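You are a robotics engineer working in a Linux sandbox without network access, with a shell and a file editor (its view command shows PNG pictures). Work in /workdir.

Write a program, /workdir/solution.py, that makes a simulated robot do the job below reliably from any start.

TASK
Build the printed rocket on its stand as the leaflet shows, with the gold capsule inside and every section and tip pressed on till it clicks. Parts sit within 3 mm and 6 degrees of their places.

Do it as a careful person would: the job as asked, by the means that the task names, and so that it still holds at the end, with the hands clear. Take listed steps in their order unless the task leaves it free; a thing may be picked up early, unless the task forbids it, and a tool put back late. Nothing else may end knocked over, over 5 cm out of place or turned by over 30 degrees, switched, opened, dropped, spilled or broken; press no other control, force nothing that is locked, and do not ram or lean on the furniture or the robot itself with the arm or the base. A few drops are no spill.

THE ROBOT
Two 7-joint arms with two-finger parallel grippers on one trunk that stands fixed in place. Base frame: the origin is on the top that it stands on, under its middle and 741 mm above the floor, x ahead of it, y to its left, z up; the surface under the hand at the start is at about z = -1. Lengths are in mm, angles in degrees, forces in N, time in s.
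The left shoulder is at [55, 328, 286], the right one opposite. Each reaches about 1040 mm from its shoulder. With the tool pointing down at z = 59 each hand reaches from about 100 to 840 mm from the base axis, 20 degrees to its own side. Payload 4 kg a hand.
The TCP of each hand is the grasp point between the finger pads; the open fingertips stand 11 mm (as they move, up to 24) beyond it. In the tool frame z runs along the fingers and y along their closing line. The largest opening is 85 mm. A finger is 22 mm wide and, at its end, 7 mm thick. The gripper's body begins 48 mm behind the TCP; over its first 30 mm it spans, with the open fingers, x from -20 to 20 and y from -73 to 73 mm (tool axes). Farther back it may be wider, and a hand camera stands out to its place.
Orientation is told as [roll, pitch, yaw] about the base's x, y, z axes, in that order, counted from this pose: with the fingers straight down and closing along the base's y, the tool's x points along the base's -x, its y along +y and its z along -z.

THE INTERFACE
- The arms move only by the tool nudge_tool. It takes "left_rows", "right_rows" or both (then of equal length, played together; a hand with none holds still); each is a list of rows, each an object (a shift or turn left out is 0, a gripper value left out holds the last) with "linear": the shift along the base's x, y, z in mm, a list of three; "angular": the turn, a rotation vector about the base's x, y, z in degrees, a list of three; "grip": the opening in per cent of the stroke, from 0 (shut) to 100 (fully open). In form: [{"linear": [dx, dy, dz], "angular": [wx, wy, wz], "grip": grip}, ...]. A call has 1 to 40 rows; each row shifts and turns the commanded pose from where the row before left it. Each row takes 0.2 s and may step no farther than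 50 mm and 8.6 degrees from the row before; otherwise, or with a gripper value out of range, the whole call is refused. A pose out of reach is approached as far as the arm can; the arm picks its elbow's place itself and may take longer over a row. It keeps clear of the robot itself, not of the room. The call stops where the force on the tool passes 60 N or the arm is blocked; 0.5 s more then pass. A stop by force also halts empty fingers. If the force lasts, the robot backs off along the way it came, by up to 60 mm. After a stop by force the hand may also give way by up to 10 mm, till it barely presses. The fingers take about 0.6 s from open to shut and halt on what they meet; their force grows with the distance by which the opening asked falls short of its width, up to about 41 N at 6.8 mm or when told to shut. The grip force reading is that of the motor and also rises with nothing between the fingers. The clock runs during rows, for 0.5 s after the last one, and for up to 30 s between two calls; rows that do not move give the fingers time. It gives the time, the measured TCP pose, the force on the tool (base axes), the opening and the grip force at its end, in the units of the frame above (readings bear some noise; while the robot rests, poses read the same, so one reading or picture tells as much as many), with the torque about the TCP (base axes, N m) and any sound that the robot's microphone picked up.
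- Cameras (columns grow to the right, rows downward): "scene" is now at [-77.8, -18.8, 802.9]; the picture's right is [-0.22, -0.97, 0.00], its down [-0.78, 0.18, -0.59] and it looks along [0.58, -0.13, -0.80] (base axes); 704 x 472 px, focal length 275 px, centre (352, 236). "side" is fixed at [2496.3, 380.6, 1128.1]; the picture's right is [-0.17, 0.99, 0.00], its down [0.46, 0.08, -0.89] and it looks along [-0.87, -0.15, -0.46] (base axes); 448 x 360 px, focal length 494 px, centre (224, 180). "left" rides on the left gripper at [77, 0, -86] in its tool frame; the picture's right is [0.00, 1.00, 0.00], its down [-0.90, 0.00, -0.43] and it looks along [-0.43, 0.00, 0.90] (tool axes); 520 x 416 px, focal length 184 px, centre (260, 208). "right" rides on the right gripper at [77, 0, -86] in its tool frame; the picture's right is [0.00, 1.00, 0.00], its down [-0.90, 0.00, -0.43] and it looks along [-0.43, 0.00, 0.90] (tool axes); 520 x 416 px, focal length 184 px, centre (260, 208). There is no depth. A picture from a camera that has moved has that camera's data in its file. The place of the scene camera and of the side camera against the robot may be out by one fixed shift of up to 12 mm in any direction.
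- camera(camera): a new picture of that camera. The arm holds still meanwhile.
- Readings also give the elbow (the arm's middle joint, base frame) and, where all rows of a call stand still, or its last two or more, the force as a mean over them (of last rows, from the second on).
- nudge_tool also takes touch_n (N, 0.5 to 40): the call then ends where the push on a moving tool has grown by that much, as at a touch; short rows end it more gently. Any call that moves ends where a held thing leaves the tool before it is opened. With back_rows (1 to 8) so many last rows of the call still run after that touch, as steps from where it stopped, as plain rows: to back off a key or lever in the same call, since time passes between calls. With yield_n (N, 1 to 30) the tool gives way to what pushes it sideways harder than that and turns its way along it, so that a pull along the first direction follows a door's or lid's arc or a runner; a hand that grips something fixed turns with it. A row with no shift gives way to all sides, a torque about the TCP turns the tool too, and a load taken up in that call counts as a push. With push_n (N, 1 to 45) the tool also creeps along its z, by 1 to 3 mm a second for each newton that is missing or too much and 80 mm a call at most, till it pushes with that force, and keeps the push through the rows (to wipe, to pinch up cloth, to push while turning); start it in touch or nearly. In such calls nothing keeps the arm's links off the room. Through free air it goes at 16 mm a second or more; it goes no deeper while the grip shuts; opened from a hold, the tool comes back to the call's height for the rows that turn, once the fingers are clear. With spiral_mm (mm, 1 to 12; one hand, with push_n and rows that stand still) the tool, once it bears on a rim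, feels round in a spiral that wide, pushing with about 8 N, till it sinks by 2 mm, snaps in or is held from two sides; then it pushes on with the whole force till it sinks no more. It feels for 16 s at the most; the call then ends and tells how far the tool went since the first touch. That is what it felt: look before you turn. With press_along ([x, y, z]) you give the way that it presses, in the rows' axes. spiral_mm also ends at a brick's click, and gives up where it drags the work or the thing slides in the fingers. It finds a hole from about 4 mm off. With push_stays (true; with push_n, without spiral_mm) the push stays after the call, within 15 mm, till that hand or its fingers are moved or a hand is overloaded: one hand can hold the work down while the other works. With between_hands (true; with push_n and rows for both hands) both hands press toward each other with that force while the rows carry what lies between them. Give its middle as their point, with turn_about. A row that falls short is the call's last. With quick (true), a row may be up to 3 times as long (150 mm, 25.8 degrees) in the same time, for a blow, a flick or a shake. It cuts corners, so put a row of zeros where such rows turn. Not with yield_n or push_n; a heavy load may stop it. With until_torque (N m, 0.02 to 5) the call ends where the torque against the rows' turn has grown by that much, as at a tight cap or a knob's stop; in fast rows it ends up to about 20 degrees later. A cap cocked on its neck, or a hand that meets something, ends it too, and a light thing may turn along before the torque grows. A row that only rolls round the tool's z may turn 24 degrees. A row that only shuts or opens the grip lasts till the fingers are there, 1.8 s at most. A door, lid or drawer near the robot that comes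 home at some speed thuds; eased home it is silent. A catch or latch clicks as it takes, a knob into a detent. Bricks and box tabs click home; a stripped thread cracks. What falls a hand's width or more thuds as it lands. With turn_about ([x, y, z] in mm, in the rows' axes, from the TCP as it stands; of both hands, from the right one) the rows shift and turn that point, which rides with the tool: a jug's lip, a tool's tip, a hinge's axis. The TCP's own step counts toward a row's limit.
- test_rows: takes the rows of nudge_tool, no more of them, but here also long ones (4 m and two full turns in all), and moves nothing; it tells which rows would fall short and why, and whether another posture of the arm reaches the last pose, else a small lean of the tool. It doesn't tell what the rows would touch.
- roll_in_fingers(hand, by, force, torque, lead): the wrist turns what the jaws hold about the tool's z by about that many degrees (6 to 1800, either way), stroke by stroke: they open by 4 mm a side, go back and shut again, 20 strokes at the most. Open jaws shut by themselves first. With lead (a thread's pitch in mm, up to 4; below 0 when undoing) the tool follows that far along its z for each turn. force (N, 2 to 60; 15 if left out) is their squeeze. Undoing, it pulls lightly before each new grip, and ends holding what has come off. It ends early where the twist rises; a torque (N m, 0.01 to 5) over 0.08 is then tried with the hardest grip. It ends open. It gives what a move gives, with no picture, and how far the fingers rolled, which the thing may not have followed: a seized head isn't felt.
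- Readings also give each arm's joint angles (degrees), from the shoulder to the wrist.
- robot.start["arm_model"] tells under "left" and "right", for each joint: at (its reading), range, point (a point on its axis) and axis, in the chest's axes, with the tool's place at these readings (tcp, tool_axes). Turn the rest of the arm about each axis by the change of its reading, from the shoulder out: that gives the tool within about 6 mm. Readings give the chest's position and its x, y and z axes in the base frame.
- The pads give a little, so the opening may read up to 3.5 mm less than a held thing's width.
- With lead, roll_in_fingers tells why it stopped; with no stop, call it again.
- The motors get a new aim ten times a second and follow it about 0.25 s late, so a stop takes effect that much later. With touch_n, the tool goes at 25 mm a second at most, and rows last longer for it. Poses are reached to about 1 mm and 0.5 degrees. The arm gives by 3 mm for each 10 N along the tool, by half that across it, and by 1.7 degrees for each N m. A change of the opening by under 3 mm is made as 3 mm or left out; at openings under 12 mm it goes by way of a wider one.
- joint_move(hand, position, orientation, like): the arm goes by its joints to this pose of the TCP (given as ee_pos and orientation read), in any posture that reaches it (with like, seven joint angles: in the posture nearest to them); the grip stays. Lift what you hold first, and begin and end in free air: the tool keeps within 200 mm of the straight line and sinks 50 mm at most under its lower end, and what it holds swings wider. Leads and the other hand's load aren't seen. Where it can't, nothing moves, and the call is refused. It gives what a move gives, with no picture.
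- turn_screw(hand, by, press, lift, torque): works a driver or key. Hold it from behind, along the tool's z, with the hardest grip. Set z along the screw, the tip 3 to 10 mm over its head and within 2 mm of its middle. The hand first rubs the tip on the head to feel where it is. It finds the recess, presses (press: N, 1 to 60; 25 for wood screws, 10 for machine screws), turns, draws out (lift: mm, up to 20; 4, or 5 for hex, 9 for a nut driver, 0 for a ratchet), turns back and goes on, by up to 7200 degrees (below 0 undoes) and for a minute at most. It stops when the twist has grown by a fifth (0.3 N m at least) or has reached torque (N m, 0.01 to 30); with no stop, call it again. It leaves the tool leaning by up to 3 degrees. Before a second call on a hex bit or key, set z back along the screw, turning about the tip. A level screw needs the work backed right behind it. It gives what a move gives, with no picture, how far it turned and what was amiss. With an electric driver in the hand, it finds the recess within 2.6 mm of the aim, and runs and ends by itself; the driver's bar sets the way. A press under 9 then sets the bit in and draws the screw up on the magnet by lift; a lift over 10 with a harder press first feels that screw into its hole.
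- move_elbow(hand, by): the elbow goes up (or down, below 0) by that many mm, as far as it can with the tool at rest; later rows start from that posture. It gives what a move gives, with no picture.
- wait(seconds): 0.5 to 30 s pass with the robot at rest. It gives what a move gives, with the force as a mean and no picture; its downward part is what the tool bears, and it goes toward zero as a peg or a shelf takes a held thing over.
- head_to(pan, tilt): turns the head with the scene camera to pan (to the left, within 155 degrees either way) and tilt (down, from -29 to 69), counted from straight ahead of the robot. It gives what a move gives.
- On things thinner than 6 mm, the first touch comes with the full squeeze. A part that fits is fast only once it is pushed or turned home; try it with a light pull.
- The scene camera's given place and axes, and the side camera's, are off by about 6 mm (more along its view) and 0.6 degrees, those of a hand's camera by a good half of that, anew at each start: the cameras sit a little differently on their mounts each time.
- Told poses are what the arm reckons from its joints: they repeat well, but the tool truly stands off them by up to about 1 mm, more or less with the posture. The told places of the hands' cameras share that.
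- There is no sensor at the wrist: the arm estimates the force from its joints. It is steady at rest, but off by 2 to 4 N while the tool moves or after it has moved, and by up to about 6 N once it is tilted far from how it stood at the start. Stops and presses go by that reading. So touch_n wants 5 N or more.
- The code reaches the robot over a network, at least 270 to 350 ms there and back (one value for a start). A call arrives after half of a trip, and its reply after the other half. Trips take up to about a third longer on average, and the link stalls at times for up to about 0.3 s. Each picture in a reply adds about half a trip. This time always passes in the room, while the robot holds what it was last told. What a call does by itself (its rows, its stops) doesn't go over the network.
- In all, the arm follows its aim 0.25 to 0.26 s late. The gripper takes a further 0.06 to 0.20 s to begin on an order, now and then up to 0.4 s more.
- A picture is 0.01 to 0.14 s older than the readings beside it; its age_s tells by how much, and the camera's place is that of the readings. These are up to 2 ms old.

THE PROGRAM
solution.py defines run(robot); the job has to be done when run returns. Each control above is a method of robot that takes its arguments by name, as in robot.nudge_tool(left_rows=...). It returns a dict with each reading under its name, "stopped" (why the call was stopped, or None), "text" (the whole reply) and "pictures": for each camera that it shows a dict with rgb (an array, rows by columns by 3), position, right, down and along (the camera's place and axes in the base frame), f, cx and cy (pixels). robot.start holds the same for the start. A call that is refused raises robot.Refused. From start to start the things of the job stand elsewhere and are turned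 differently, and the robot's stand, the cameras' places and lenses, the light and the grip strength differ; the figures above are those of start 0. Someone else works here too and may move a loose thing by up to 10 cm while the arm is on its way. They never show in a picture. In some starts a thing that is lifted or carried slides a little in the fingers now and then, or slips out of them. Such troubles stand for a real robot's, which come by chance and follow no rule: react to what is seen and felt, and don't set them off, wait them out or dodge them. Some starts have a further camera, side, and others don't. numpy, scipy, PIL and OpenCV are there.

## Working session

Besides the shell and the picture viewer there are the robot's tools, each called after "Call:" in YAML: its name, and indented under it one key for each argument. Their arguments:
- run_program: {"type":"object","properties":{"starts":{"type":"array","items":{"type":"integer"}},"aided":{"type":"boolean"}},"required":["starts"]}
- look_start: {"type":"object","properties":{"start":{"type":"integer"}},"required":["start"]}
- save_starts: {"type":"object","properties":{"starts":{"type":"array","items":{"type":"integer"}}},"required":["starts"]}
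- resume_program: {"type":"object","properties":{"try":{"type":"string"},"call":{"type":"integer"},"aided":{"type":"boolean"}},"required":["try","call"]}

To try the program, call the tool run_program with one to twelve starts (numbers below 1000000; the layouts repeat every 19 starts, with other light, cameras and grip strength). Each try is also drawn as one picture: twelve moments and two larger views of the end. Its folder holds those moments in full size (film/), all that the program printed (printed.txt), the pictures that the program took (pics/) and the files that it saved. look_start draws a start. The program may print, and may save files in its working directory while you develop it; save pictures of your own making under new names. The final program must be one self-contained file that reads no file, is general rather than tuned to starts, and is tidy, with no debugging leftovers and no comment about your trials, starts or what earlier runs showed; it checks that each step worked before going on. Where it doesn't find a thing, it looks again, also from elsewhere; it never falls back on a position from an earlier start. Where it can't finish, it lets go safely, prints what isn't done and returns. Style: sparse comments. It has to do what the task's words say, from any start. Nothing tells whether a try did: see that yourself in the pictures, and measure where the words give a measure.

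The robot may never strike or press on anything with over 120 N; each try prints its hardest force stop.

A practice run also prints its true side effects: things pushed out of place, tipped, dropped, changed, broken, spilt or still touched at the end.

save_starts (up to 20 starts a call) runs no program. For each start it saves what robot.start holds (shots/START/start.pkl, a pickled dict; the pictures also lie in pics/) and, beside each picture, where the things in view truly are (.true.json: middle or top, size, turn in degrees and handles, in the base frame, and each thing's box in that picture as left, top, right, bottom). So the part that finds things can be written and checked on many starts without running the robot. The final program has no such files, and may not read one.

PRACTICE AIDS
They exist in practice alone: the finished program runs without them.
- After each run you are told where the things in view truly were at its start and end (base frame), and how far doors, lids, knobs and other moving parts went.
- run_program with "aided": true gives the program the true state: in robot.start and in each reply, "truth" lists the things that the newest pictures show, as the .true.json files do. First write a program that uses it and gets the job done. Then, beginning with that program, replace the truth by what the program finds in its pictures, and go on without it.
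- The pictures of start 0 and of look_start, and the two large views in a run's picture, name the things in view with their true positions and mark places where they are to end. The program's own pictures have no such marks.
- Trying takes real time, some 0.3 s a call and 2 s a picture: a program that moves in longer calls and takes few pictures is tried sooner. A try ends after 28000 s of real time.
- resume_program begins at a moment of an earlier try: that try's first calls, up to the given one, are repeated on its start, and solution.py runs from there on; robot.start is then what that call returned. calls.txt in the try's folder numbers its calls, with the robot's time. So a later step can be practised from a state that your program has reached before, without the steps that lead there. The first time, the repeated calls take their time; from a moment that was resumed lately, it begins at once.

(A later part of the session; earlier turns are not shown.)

```bash
cd /workdir/dev && cat src/d_fit.py src/e_arm.py src/f_space.py
```

```text
# ---------------------------------------------------------------- fitting shapes to pictures

class Body:
    """A shape at a pose, in the base frame or, while a hand holds it, in that tool's frame."""

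    def __init__(self, kind, T, hand=None):
        self.kind, self.T, self.hand = kind, T, hand
        self.shape = SHAPES[kind] if isinstance(kind, str) else kind
        self.score = self.seen = self.gain = self.quality = 0.0
        self.sure = self.inspected = False

    @property
    def p(self):
        return self.T[:3, 3]

    @property
    def axis(self):
        return self.T[:3, 2]

    def moved(self, T):
        return Body(self.kind, T, self.hand)


class View:
    def __init__(self, hand, picture, tool, opening):
        self.hand, self.tool, self.opening = hand, tool, round(opening)
        self.f, self.centre = picture["f"], np.array([picture["cx"], picture["cy"]]) - 0.5
        self.rgb = np.ascontiguousarray(picture["rgb"], np.uint8)
        self.size = np.array(self.rgb.shape[1::-1])
        self.drift, self.held, self.gripper = np.zeros(3), [], Body(gripper(self.opening), np.eye(4), hand)

    def pixels(self, q):
        return self.centre + self.f * q[..., :2] / np.maximum(q[..., 2:], 1e-3)

    def colours(self):
        """Which pixels have each colour, judged against the table around them."""
        hsv = cv2.cvtColor(cv2.GaussianBlur(np.float32(self.rgb / 255), (0, 0), 0.7), cv2.COLOR_RGB2HSV)
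        hue, sat, val = wrap(hsv[..., 0] - 120) + 120, hsv[..., 1], hsv[..., 2]
        wood = (hue > 8) & (hue < 62) & (sat > 0.2) & (sat < 0.66) & (val > 0.45)
        table = np.where(wood[..., None], hsv, np.median(hsv[wood], 0) if wood.any() else (0, 0.4, 0.8))[2::4, 2::4]
        table_sat, table_val = (cv2.resize(cv2.medianBlur(np.uint8(255 * table[..., k]), 25), self.size) / 255 for k in (1, 2))
        glaring = (val > 0.93) & (hue < np.median(table[..., 0]) - 18)
        vivid, reddish = sat > table_sat + 0.12, (hue > -25) & (hue < 22) & (sat > np.where(glaring, 0.2, 0.46))
        return {"red": ndimage.binary_dilation(reddish & (hue < 14), iterations=2, mask=reddish),
                "orange": (hue > 13) & (hue < 34) & vivid,
                "gold": (hue > 26) & (hue < 52) & vivid, "yellow": (hue > 30) & (hue < 60) & vivid,
                "green": (hue > 80) & (hue < 175) & (sat > 0.28), "blue": (hue > 190) & (hue < 250) & (sat > 0.26),
                "white": (sat < table_sat - 0.08) & (val > 0.55 * table_val),
                "dark": val < np.select([sat < 0.15, sat < 0.33, ~vivid], [0.7, 0.55, 0.33]) * table_val, "wood": wood}

    def light(self):
        return np.float32(self.rgb / 255) ** GAMMA

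    @staticmethod
    def sample(uv, image):
        uv = uv.astype(np.float32)
        return np.maximum(cv2.remap(image, uv[..., 0], uv[..., 1], cv2.INTER_CUBIC, borderMode=cv2.BORDER_REPLICATE), 0)


class Sight:
    """The hand cameras' true mounts and the parts' common scale, and the fits that use and refine them."""

    def __init__(self, mounts):
        self.mounts, self.scale = dict(mounts), 1.0

    def camera(self, view):
        return shifted(view.tool @ self.mounts[view.hand], view.drift)

    def project(self, view, points):
        return view.pixels(apply(inv(self.camera(view)), points))

    def size_of(self, body):
        return self.scale if isinstance(body.kind, str) else 1.0

    def to_camera(self, view, body):
        """The matrix that takes the shape's own points into the camera's frame."""
        M = inv(self.mounts[view.hand] if body.hand else self.camera(view)) @ body.T
        M[:3, :3] *= self.size_of(body)
        return M

    def mask(self, view, bodies, zoom=1, origin=(0, 0), size=None):
        image = np.zeros((view.size if size is None else size)[::-1] * zoom, np.uint8)
        for body in bodies:
            M = self.to_camera(view, body)
            for piece in body.shape.pieces:
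                q = apply(M, piece)
                ahead, behind = q[q[:, 2] > 10, None], q[q[:, 2] <= 10]
                if len(ahead):
                    cuts = ahead + (behind - ahead) * (ahead[..., 2:] - 10) / (ahead - behind)[..., 2:]
                    uv = (view.pixels(np.hstack([ahead, cuts]).reshape(-1, 3)) - origin + 0.5) * zoom - 0.5
                    cv2.fillConvexPoly(image, cv2.convexHull(np.int32(np.clip(uv, -2e4, 2e4) * 16)), 1, shift=4)
        return image

    def visible_edges(self, view, body, others):
        """Visible edge points (shape frame), their picture normals and which of them lie on the outline."""
        M = self.to_camera(view, body)
        eye = np.linalg.inv(M)[:3, 3]
        points, tangents = body.shape.edges(eye)
        q = apply(M, points)
        uv = view.pixels(q)
        along = view.pixels(q + tangents @ M[:3, :3].T * 0.1) - uv
        keep = (q[:, 2] > 10) & (uv > 4).all(1) & (uv < view.size - 5).all(1) & (norm(along) > 0.02 * view.f / q[:, 2])
        keep[keep] = ~body.shape.hides(points[keep], eye)
        for other in others:
            if other is not body and keep.any() and other.hand in (None, view.hand):
                N = self.to_camera(view, other)
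                a, b = apply(M, body.shape.middle), apply(N, other.shape.middle)
                if norm(unit(a) - unit(b)) < 1.3 * (body.shape.radius / norm(a) + other.shape.radius / norm(b)):
                    N = np.linalg.inv(N)
                    exact = other.hand == body.hand and isinstance(other.kind, str)
                    keep[keep] = ~other.shape.hides(apply(N, q[keep]), N[:3, 3], 0.25 if exact else -1.2)
        points, uv, normals = points[keep], uv[keep], unit(along[keep]) @ np.array([[0, 1], [-1, 0]])
        if len(points) < 3:
            return points[:0], normals[:0], np.zeros(0, bool)
        origin = np.floor(uv.min(0)) - 3
        mask = self.mask(view, [body], 4, origin, np.int32(uv.max(0) - origin + 4))
        plus, minus = (mask[tuple(np.int32((uv + d * normals - origin + 0.5) * 4).T[::-1])] for d in (0.6, -0.6))
        normals[plus > minus] *= -1
        outline = plus != minus
        pairs = cKDTree(uv).query_pairs(3.0, output_type="ndarray")
        i, j = np.vstack([pairs, pairs[:, ::-1]]).T
        gap = abs(np.sum((uv[j] - uv[i]) * normals[i], 1))
        crowded = np.zeros(len(uv), bool)
        crowded[i[(abs(np.sum(normals[i] * normals[j], 1)) > 0.9) & (gap < 2.2) & outline[j]]] = True
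        keep = outline | ~crowded
        return points[keep], normals[keep], outline[keep]

    def match(self, view, body, edges, reach):
        """Finds each edge in the picture along its normal; gives the pixels found and their weights."""
        points, normals, outline = edges
        uv = view.pixels(apply(self.to_camera(view, body), points))
        steps = np.arange(-reach - 1.5, reach + 1.6, 0.5)
        line = uv[:, None] + steps[:, None] * normals[:, None]
        side = (normals @ np.array([[0, 1], [-1, 0]]))[:, None]
        profile = sum(view.sample(line + k * side, view.light) for k in (-0.9, 0, 0.9)) / 3
        strength, shown = (norm(ndimage.gaussian_filter1d((p[:, 2:] - p[:, :-2]) @ CONTRAST.T, 0.8, axis=1))
                           for p in (255 * profile, 255 * profile ** (1 / GAMMA)))
        a, b, c = strength[:, :-2], strength[:, 1:-1], strength[:, 2:]
        at = steps[2:-2] + 0.25 * np.clip((a - c) / np.minimum(a - 2 * b + c, -1e-6), -1, 1)
        peaks = np.where((b >= a) & (b > c), shown[:, 1:-1], 0)
        if COLOURS[body.kind] not in ("white", "dark"):
            own = np.minimum(view.sample(line, np.float32(view.colours[COLOURS[body.kind]])), 1)
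            peaks[outline] *= np.minimum((0.5 + 0.75 * own[:, :-4]) * (1 - 0.5 * own[:, 4:]), 1)[outline]
        rows, best = np.arange(len(uv)), np.argmax(peaks * np.exp(-0.5 * (at / (0.8 * reach)) ** 2), 1)
        peak = peaks[rows, best]
        weight = peak ** 2 / (peak ** 2 + FAINT_EDGE.get(body.kind, 9) ** 2) * np.where(outline, 1.0, 0.5)
        return uv + at[rows, best, None] * normals, weight

    @staticmethod
    def shares(body, normals):
        """What each edge point counts toward the score; the short ends of a fin seen edge-on count for more."""
        share = ((normals @ normals.T) ** 8).sum(1) ** -0.6 if body.kind == "fin" else np.ones(len(normals))
        return share / share.mean()

    def fit(self, pairs, slack, others=(), reaches=(5, 3, 2, 1.5, 1.5), camera=None, scale=0.0, drift=0, swell=0.08):
        """Moves bodies onto their edges in the (view, body) pairs.

        slack gives the prior spread of each free body, or tuple of bodies that move as one: three shifts and three turns.
        camera (six spreads), scale, drift and swell free the mount, the parts' scale, each view's place and the outlines' width.
        """
        views = list(dict.fromkeys(v for v, _ in pairs))
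        slack = {key if isinstance(key, tuple) else (key,): spread for key, spread in slack.items()}
        spreads = {**slack, **{v: np.ones(3) * drift for v in views if drift}, "scale": [scale], "swell": [swell]}
        if camera is not None:
            spreads["camera"] = camera
        ends = np.cumsum([len(s) for s in spreads.values()])
        slot = {key: slice(e - len(s), e) for (key, s), e in zip(spreads.items(), ends)}
        prior = 1 / np.maximum(np.concatenate(list(spreads.values())), 1e-5) ** 2
        total = np.zeros(len(prior))
        for reach in reaches:
            found = []
            for view, body in pairs:
                edges = self.visible_edges(view, body, [*others, view.gripper])
                if len(edges[0]):
                    found.append((view, body, edges, *self.match(view, body, edges, reach), self.shares(body, edges[1])))
            for _ in range(3):
                H, g, tally = np.diag(prior), -prior * total, {b: np.array([0, 1e-9]) for _, b in pairs}
                for view, body, (points, normals, outline), seen, weight, share in found:
                    M = self.to_camera(view, body)
                    q = apply(M, points)
                    miss = np.sum((seen - view.pixels(q)) * normals, 1) - total[slot["swell"]] * outline
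                    pull = view.f / q[:, 2:] * np.column_stack([normals, -np.sum(normals * q[:, :2], 1) / q[:, 2]])
                    C = (self.mounts[view.hand] if body.hand else self.camera(view))[:3, :3]
                    J = np.zeros((len(q), len(prior)))
                    for group in slack:
                        if body in group:
                            lever = q - self.to_camera(view, group[0])[:3, 3]
                            J[:, slot[group]] = np.hstack([pull @ C.T, np.radians(np.cross(lever, pull) @ C.T)])
                    if camera is not None:
                        J[:, slot["camera"]] = -np.hstack([pull, np.radians(np.cross(q, pull))])
                    if drift and not body.hand:
                        J[:, slot[view]] = -pull @ C.T
                    if isinstance(body.kind, str):
                        J[:, slot["scale"]] = np.sum((q - M[:3, 3]) * pull, 1, keepdims=True) / self.scale
                    J[:, slot["swell"]] = outline[:, None]
                    w = weight / (1 + (miss / (0.3 * reach)) ** 2) ** 2
                    H += J.T @ (J * w[:, None]) / 0.6
                    g += J.T @ (w * miss) / 0.6
                    tally[body] += share @ (weight * np.exp(-0.5 * (miss / 0.6) ** 2)), share @ np.where(outline, 1, 0.5)
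                step = np.linalg.solve(H, g)
                total += step
                for key, s in slot.items():
                    if isinstance(key, tuple):
                        move = pose(key[0].p + step[s][:3], from_rotvec(step[s][3:])) @ pose(-key[0].p)
                        for body in key:
                            body.T = move @ body.T
                    elif isinstance(key, View):
                        key.drift = key.drift + step[s]
                    elif key == "camera":
                        hand = views[0].hand
                        self.mounts[hand] = self.mounts[hand] @ pose(step[s][:3], from_rotvec(step[s][3:]))
                    elif key == "scale":
                        self.scale += step[s][0]
        for body, (good, count) in tally.items():
            body.score, body.seen = good / count, count


# ---------------------------------------------------------------- kinematics

class Arm:
    """One arm's kinematics, taken back to all joints at zero from the robot's own model of it."""

    SWIVELS = np.arange(-75.0, 76, 15)

    def __init__(self, model, chest):
        points = np.vstack([model["point"], model["tcp"]]) + chest
        axes, tool = unit(model["axis"]), np.array(model["tool_axes"]).T
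        for i in range(6, -1, -1):
            R = rot(axes[i], -model["at"][i])
            points[i + 1:] = points[i] + (points[i + 1:] - points[i]) @ R.T
            axes[i + 1:], tool = axes[i + 1:] @ R.T, R @ tool
        self.points, self.axes, self.zero = points, np.round(axes), np.round(tool)
        self.limits = np.array(model["range"])
        self.shoulder = np.array([*points[0, :2], points[1, 2]])
        self.lengths = np.diff(points[1::2, 2])

    def chain(self, q):
        """The joints' places followed by the TCP, the joints' axes and the tool's axes."""
        R = np.broadcast_to(np.eye(3), q.shape[:-1] + (3, 3))
        points, axes = [np.broadcast_to(self.points[0], q.shape[:-1] + (3,))], []
        for i in range(7):
            R = R @ rot(self.axes[i], q[..., i])
            axes.append(R @ self.axes[i])
            points.append(points[-1] + R @ (self.points[i + 1] - self.points[i]))
        return np.stack(points, -2), np.stack(axes, -2), R @ self.zero

    def tool(self, q):
        points, _, R = self.chain(q)
        return pose(points[7], R)

    def postures(self, T):
        """Joint angles near those that reach T, for several places of the elbow and all four branches."""
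        upper, lower, wrist = self.lengths
        v = T[:3, 3] - wrist * T[:3, 2] - self.shoulder
        d, n = norm(v), unit(v)
        if not upper - lower < d < upper + lower:
            return np.zeros((0, 7))
        bend = np.arccos((d * d - upper ** 2 - lower ** 2) / (2 * upper * lower))
        a = (d * d + upper ** 2 - lower ** 2) / (2 * d)
        elbow = a * n + np.sqrt(upper ** 2 - a * a) * rot(n, self.SWIVELS) @ unit(Z - n * n[2])
        z = elbow / upper
        x = ((v - elbow) / lower - np.cos(bend) * z) / np.sin(bend)
        first = np.stack([x, np.cross(z, x), z], -1)
        last = np.swapaxes(first @ rot(Y, np.degrees(bend)), 1, 2) @ T[:3, :3] @ self.zero.T

        def angles(M, s):
            return np.stack([np.arctan2(s * M[:, 1, 2], s * M[:, 0, 2]), s * np.arccos(np.clip(M[:, 2, 2], -1, 1)),
                             np.arctan2(s * M[:, 2, 1], -s * M[:, 2, 0])], 1)

        q = [np.hstack([angles(first, s), np.full((len(z), 1), bend), angles(last, t)]) for s in (1, -1) for t in (1, -1)]
        return np.degrees(np.vstack(q)) * self.axes.sum(1)

    def solve(self, q, T):
        """The posture next to q that reaches T, or None."""
        for _ in range(20):
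            points, axes, R = self.chain(q)
            miss = np.concatenate([T[:3, 3] - points[7], 5 * to_rotvec(T[:3, :3] @ R.T)])
            if norm(miss) < 0.05:
                return q
            J = np.hstack([np.radians(np.cross(axes, points[7] - points[:7])), 5 * axes]).T
            step = J.T @ np.linalg.solve(J @ J.T + 0.02 * np.eye(6), miss)
            q = q + step / max(1, abs(step).max() / 12)
        return None

    def margin(self, q):
        """Degrees left before a joint's limit, or before the elbow comes too near straight."""
        return np.minimum(np.minimum(q - self.limits[:, 0], self.limits[:, 1] - q).min(-1), q[..., 3] - 14)


# ---------------------------------------------------------------- free space

def disc(x, y, r, z=0.0):
    return ring(1, 0)[0] * r + (x, y, z)


def surface(blocks, spacing):
    points = []
    for block in blocks:
        hull = ConvexHull(block)
        for corners in hull.points[hull.simplices]:
            n = int(norm(corners - np.roll(corners, 1, 0)).max() / spacing) + 1
            points += [corners] + [np.array([(i, j, n - i - j) for i in range(n + 1) for j in range(n + 1 - i)]) @ corners / n]
    points = np.vstack(points)
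    return points[np.unique(np.round(points / (0.7 * spacing)), axis=0, return_index=True)[1]]


@functools.lru_cache(None)
def hand_points(opening):
    """Points on the fingers and on the rest of the hand, with its camera, in the tool frame."""
    palm, pad, link, other_pad, other_link = gripper(opening).pieces
    rest = [palm, link, other_link, box((38, 96), (-22, 22), (-125, -70)), box((-57, -38), (-25, 25), (-118, -72)),
            box((0, 92), (-47, 47), (-178, -132))]
    return np.vstack([pad, other_pad, surface([pad, other_pad], 5)]), np.vstack([*rest, surface(rest, 16)])


@functools.lru_cache(None)
def skins(shape):
    return [np.vstack([piece, surface([piece], max(3, shape.radius / 25))]) for piece in shape.pieces]


class Space:
    """Heights of what stands on the table, widened by four margins, inside an outline that keeps off the walls.

    Shelves may hang over the side of the table that lies beyond the line wall_side (a direction and a distance).
    """

    CORNER, SIZE, MARGINS, CEILING = np.array([-300, -800]), 1600, (1, 2, 7, 18), 718

    def __init__(self, floor, solids, outline, wall_side):
        self.floor, self.maps, terraces = floor, np.full((4, self.SIZE, self.SIZE), floor, np.float32), []
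        for solid in solids:
            z, cells = solid[:, 2], np.int32((solid[:, :2] - self.CORNER)[:, ::-1] * 16)
            levels = np.linspace(z.min(), z.max(), int(np.clip(np.ptp(z) / 5, 1, 28)) + 1)
            terraces += [(top, cv2.convexHull(cells[z >= low])) for low, top in zip(levels, levels[1:]) if top > floor]
        for top, hull in sorted(terraces, key=lambda t: t[0]):
            for heights, margin in zip(self.maps, self.MARGINS):
                cv2.fillConvexPoly(heights, hull, float(top), shift=4)
                cv2.polylines(heights, [hull], True, float(top), 2 * margin - 1, shift=4)
        self.outline, self.wall_side = ConvexHull(outline[:, :2]).equations, wall_side

    def height(self, points, level):
        i = np.clip(np.rint(points[..., :2] - self.CORNER).astype(int), 0, self.SIZE - 1)
        return self.maps[level, i[..., 0], i[..., 1]]

    def above(self, points, level):
        return (points[..., 2] - self.height(points, level)).min(-1)

    def headroom(self, points):
        """Height to spare for travel, which passes over any loose part wherever it may have been put."""
        return np.minimum(self.above(points, 3) - 10, points[..., 2].min(-1) - self.floor - 84)

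    def within(self, points):
        below = self.CEILING - points[..., 2]
        overhead = np.clip(self.wall_side[1] - points @ self.wall_side[0], below, below + 90)
        return np.minimum(-(points[..., :2] @ self.outline[:, :2].T + self.outline[:, 2]).max(-1), overhead).min(-1)
```

```bash
cd /workdir/dev && cat src/g_rig.py
```

```text
# ---------------------------------------------------------------- moving the robot

def tool_axes(yaw, lean=0.0):
    """Fingers down, closing level; a lean above zero points them toward the camera's side and raises it."""
    return rot(Z, yaw) @ rot(Y, lean) @ TOOL_DOWN


def spine(arm, q):
    """Points along the middle of the upper arm (7), the forearm (7) and the wrist and hand (6)."""
    p = arm.chain(q)[0]
    return np.concatenate([np.linspace(p[..., a, :], p[..., b, :], n, axis=-2)[..., skip:, :]
                           for a, b, n, skip in ((1, 3, 9, 2), (3, 5, 8, 1), (5, 7, 7, 1))], -2)


class Router:
    """Finds straight lines in joint space from start to goal along which clearance(postures) stays above zero."""

    def __init__(self, arm, start, goal, clearance, random):
        self.arm, self.start, self.goal, self.clearance, self.random = arm, start, goal, clearance, random
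        self.nodes, self.checked = [start, goal], {}
        self.least = np.minimum(clearance(np.array(self.nodes)) - 2, 0)

    def clear(self, q):
        nearness = np.clip(1 - norm(q[:, None] - self.nodes[:2]) / 90, 0, 1)
        return (self.clearance(q) >= (self.least * nearness).min(1)).all()

    @staticmethod
    def steps(a, b):
        return np.linspace(a, b, int(norm(a - b) / 3) + 2)

    def free(self, i, j):
        if (i, j) not in self.checked:
            q = self.steps(self.nodes[i], self.nodes[j])
            self.checked[i, j] = self.checked[j, i] = self.clear(q[::5]) and self.clear(q)
        return self.checked[i, j]

    def raised(self, spread):
        """Postures near the direct line with the tool lifted and drawn toward the middle of the table."""
        for t, rise, pull in itertools.product((0, 0.3, 0.5, 0.7, 1), (0, 40, 80, 150), (0, 0.25)):
            q = self.random.normal(self.start + t * (self.goal - self.start), spread)
            T = self.arm.tool(q)
            q = self.arm.solve(q, shifted(T, (1 + spread / 30) * (rise * Z + pull * (350 * X - T[:3, 3]) * (1, 1, 0))))
            if q is not None and min(norm(self.nodes - q)) > 1 and self.clear(q[None]):
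                yield q

    def grow(self, tree, toward):
        branch = tree[norm([b[-1] for b in tree] - toward).argmin()]
        q = self.steps(branch[-1], toward)
        for part in np.array_split(q[1:], len(q) // 8 + 1):
            if not self.clear(part):
                return False
            branch = [*branch, part[-1]]
            tree.append(branch)
        return True

    def explored(self):
        """Postures along a way on which two random trees, grown from its ends, have met."""
        trees = [[self.start]], [[self.goal]]
        for t, spread in self.random.uniform((0, 10), (1, 80), (1200, 2)):
            a, b = sorted(trees, key=len)
            count = len(a)
            self.grow(a, self.random.normal(self.start + t * (self.goal - self.start), spread))
            if len(a) > count and self.grow(b, a[-1][-1]):
                yield from a[-1][1:] + b[-1][1:-1]
                return

    def find(self):
        for more in ((), *map(self.raised, (0, 5, 10, 20)), self.explored(), self.explored()):
            self.nodes.extend(more)
            cost = norm(np.array(self.nodes)[:, None] - self.nodes) + 25
            for _ in range(1500):
                for edge in (e for e in self.checked if not self.checked[e]):
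                    cost[edge] = np.inf
                before = dijkstra(cost, indices=1, return_predecessors=True)[1]
                if before[0] < 0:
                    break
                path = [0]
                while path[-1] != 1:
                    path.append(before[path[-1]])
                if all(self.free(i, j) for i, j in zip(path, path[1:])):
                    return [self.nodes[i] for i in path[1:]]
        return None


class Rig:
    """The robot's controls, with collision-checked travel."""

    SPOKES = unit([(x, y, z) for x in (-1, 0, 1) for y in (-1, 0, 1) for z in (-1, 0) if x or y or z] + [Z])
    RADII = np.array([70] * 16 + [88, 88, 68, 40])

    def __init__(self, robot):
        self.robot, self.last = robot, robot.start
        chest = np.array(robot.start["chest position"])
        self.arms = {h: Arm(robot.start["arm_model"][h], chest) for h in HANDS}
        self.mounts = {}
        for h in HANDS:
            model = robot.start["arm_model"][h]
            tool = pose(model["tcp"] + chest, from_rotvec(to_rotvec(np.array(model["tool_axes"]).T)))
            self.mounts[h] = inv(tool) @ self.camera_pose(robot.start["pictures"][h])
        self.random = np.random.default_rng(0)
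        self.snapped, self.parked, self.held_width, self.tried = False, {}, None, []
        self.aims, self.dead_ends = {h: self.tool(h) for h in HANDS}, {h: [] for h in HANDS}

    @staticmethod
    def camera_pose(picture):
        return pose(picture["position"], from_rotvec(to_rotvec(np.array([picture[k] for k in ("right", "down", "along")]).T)))

    def joints(self, hand):
        return np.array(self.last[hand + "_joint angles"])

    def tool(self, hand):
        turn = Rotation.from_euler("xyz", self.last[hand + "_orientation"], degrees=True)
        return pose(self.last[hand + "_ee_pos"], turn.as_matrix() @ TOOL_DOWN)

    def opening(self, hand):
        return float(np.clip(self.last[hand + "_opening"], 0, 85))

    def force(self, hand):
        return np.array(self.last.get(hand + "_mean force", self.last[hand + "_contact_force"]))

    def view(self, hand, picture):
        return View(hand, picture, self.camera_pose(picture) @ inv(self.mounts[hand]), self.opening(hand))

    def look(self, hand):
        return self.view(hand, self.robot.camera(camera=hand)["pictures"][hand])

    def note(self, hand, reply, aim):
        """Takes in a move's reply; gives why the move was cut short, or None."""
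        self.last = reply
        stopped = reply["stopped"] or next((line for line in reply["text"].split("\n") if line.startswith("stopped")), None)
        self.aims[hand] = self.tool(hand) if stopped else aim
        self.snapped |= any(word in str(reply.get("heard", "")) for word in ("snap", "click"))
        if self.held_width and (self.opening(hand) < 0.5 * self.held_width or "left the tool" in str(stopped)):
            self.held_width = None
            raise Failed("it slipped out of the fingers")
        return stopped

    def line(self, hand, T, step=30.0, settle=0, ease=0, **options):
        """A straight move to the tool pose T; ease sets a slow start and settle adds rows of rest."""
        start = self.aims[hand]
        shift, turn = T[:3, 3] - start[:3, 3], to_rotvec(T[:3, :3] @ start[:3, :3].T)
        n = int(np.clip(np.ceil((1 + ease) * max(norm(shift) / step, norm(turn) / 7)), 1, 40 - settle))
        rows = [{"linear": (shift * k).tolist(), "angular": (turn * k).tolist()}
                for k in np.diff(np.linspace(0, 1, n + 1) ** (1 + ease))]
        return self.note(hand, self.robot.nudge_tool(**{hand + "_rows": rows + [{}] * settle}, **options), T)

    def shift(self, hand, by, step=30.0, **options):
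        return self.line(hand, shifted(self.aims[hand], by), step, **options)

    def grip(self, hand, opening):
        rows = [{"grip": min(100.0, opening / 0.85)}]
        self.note(hand, self.robot.nudge_tool(**{hand + "_rows": rows}), self.aims[hand])

    def give(self, hand):
        """The matrix that takes a force on the tool to the distance by which the arm yields."""
        points, axes, R = self.arms[hand].chain(self.joints(hand))
        levers = np.cross(axes, points[7] - points[:7])
        return R @ np.diag([0.15, 0.15, 0.3]) @ R.T + 5e-7 * levers.T @ levers

    def lower(self, hand, T, step=2.0, touch=6):
        """Goes gently down to the tool pose T, feeling twice at a touch; gives the height by which it falls short."""
        for _ in range(2):
            if not self.line(hand, T, step, settle=1, touch_n=touch):
                break
        return self.tool(hand)[2, 3] - T[2, 3]

    def push(self, hand, along, most, unloaded):
        """Pushes down on the upright through the tool pose along, harder and harder, till it clicks; gives how far it sank."""
        height = self.tool(hand)[2, 3]
        for force in [*np.linspace(0, most, int(most / 5) + 2)[1:], most]:
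            now, aim = self.tool(hand), self.aims[hand]
            shift = 0.55 * (along - now)[:3, 3] * (1, 1, 0) - self.give(hand) @ (force * Z + unloaded - self.force(hand))
            if self.snapped or self.line(hand, pose(aim[:3, 3] + shift, (along @ inv(now) @ aim)[:3, :3]), 3, settle=3):
                break
        self.line(hand, shifted(along, (self.tool(hand) - along)[2, 3] * Z), 6, settle=1)
        return height - self.tool(hand)[2, 3]

    def unload(self, hand):
        if norm((self.tool(hand) - self.aims[hand])[:3, 3]) > 1.3:
            self.line(hand, self.tool(hand), 6, settle=1)

    def other_spine(self, hand, parked):
        other = HANDS[hand == "right"]
        return spine(self.arms[other], self.parked[other] if parked and other in self.parked else self.joints(other))

    def arm_clearance(self, hand, q, space, parked=True):
        """Room left (mm) between the arm in postures q and the table's things, the walls and the robot itself."""
        arm = self.arms[hand]
        line = spine(arm, q)
        skin = (line[:, :17, None] + 52 * self.SPOKES).reshape(len(q), -1, 3)
        own = np.concatenate([line[:, :5], np.broadcast_to(np.linspace(arm.shoulder * (1, 1, 0), arm.shoulder, 5), (len(q), 5, 3))], 1)
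        return np.min([space.above(skin, 3) - 8, space.within(skin),
                       ((norm(line[:, :, None] - self.other_spine(hand, parked)) - self.RADII).min(2) - self.RADII).min(1),
                       (norm(line[:, 15:, None] - own[:, None]).min(2) - self.RADII[15:]).min(1) - 48], 0)

    def posture(self, hand, T, space, lift=0.0, leeway=0):
        """The cost of the best way to hold the tool at T and to raise it by lift, and that raised posture."""
        arm, top = self.arms[hand], shifted(T, lift * Z)
        q, raised = arm.postures(T), arm.postures(top)
        if not len(q) or not len(raised):
            return np.inf, None
        margin = np.minimum(arm.margin(q), arm.margin(raised))
        now = self.joints(hand)
        keep = (margin > 5 - 2 * leeway) & (abs(q - raised).max(1) < 75)
        keep &= (q[:, 1] * now[1] > 0) & ((now[1] > 0) | (q[:, 2] * now[2] >= 0))
        keep &= abs((q - now)[:, 0] - (q - now)[:, 2]) < 180
        for end in self.dead_ends[hand]:
            keep &= abs(raised - end).max(1) > 30
        if not keep.any():
            return np.inf, None
        q, margin = q[keep], margin[keep]
        room = np.minimum(self.arm_clearance(hand, q, space), self.arm_clearance(hand, raised[keep], space))
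        cost = (np.maximum(0, 25 - margin) + 0.1 * abs(np.tile(arm.SWIVELS, 4))[keep] + 0.06 * abs(q[:, 4])
                + 0.6 * np.maximum(0, 18 - abs(q[:, 5])) + 0.25 * np.maximum(0, 25 - room) + 1e3 * (room < -5 - 10 * leeway)
                + 0.04 * abs(q - now).max(1) + 0.04 * abs(q - now)[:, 2])
        for i in np.argsort(cost)[:3]:
            low = arm.solve(q[i], T) if cost[i] < 1e3 else None
            high = None if low is None else arm.solve(low, top)
            if high is not None:
                both = np.array([low, high])
                if arm.margin(both).min() > 6 - 2 * leeway and self.arm_clearance(hand, both, space).min() > -10 * leeway:
                    return cost[i], high
        return np.inf, None

    def clearance(self, hand, q, space, load):
        points, _, R = self.arms[hand].chain(q)
        skin = points[:, 7:] + load @ np.swapaxes(R, 1, 2)
        return np.min([self.arm_clearance(hand, q, space, False), space.headroom(skin), space.within(skin[:, ::3]),
                       10 * (self.arms[hand].margin(q) - 3)], 0)

    def swing(self, hand, q, splits=5):
        """One straight line in joint space, in pieces short enough for the robot to keep to it; tells whether it got there."""
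        start, T = self.joints(hand), self.arms[hand].tool(q)
        track = self.arms[hand].chain(np.linspace(start, q, 12))[0][:, 7]
        size, sink = abs(q - start).max(), track[[0, -1], 2].min() - track[:, 2].min()
        if size < 95 and sink < 30 and norm(track - np.linspace(track[0], track[-1], 12)).max() < 130:
            angles = Rotation.from_matrix(T[:3, :3] @ TOOL_DOWN.T).as_euler("xyz", degrees=True)
            try:
                stopped = self.note(hand, self.robot.joint_move(hand=hand, position=T[:3, 3].tolist(),
                                                                orientation=angles.tolist(), like=q.tolist()), T)
            except self.robot.Refused:
                stopped = self.line(hand, T) if size < 10 else False
            if stopped:
                raise Failed(stopped)
            if stopped is None:
                return True
        return splits > 0 and all(self.swing(hand, end, splits - 1) for end in ((start + q) / 2, q))

    def travel(self, hand, goal, space, held=()):
        load = np.vstack([*hand_points(round(self.opening(hand))), *held])
        clearance = functools.partial(self.clearance, hand, space=space, load=load)
        route = Router(self.arms[hand], self.joints(hand), goal, clearance, self.random).find()
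        if not route or not all(self.swing(hand, q) for q in route):
            self.dead_ends[hand].append(goal)
            raise Failed(f"no free way for the {hand} arm")

    def duck(self, hand):
        """Draws a high elbow straight in toward the middle, from under whatever juts out of a wall."""
        arm, q, highest = self.arms[hand], self.joints(hand), Space.CEILING - 55
        T, elbow = arm.tool(q), arm.chain(q)[0][3]
        if elbow[2] > highest + 3:
            options = np.vstack([arm.postures(shifted(T, d)) for d in lattice(range(-40, 81, 20), range(-60, 61, 20), [0])])
            e = arm.chain(options)[0][:, 3]
            bad = (e[:, 2] > highest) | (abs(e[:, 1]) > abs(elbow[1])) | (options[:, 1] * q[1] < 0) | (arm.margin(options) < 5)
            cost = abs(e[:, 0] - elbow[0]) + 0.5 * abs(options - q).max(1) + 1e3 * bad
            if cost.min() < 100:
                self.swing(hand, options[cost.argmin()])
```

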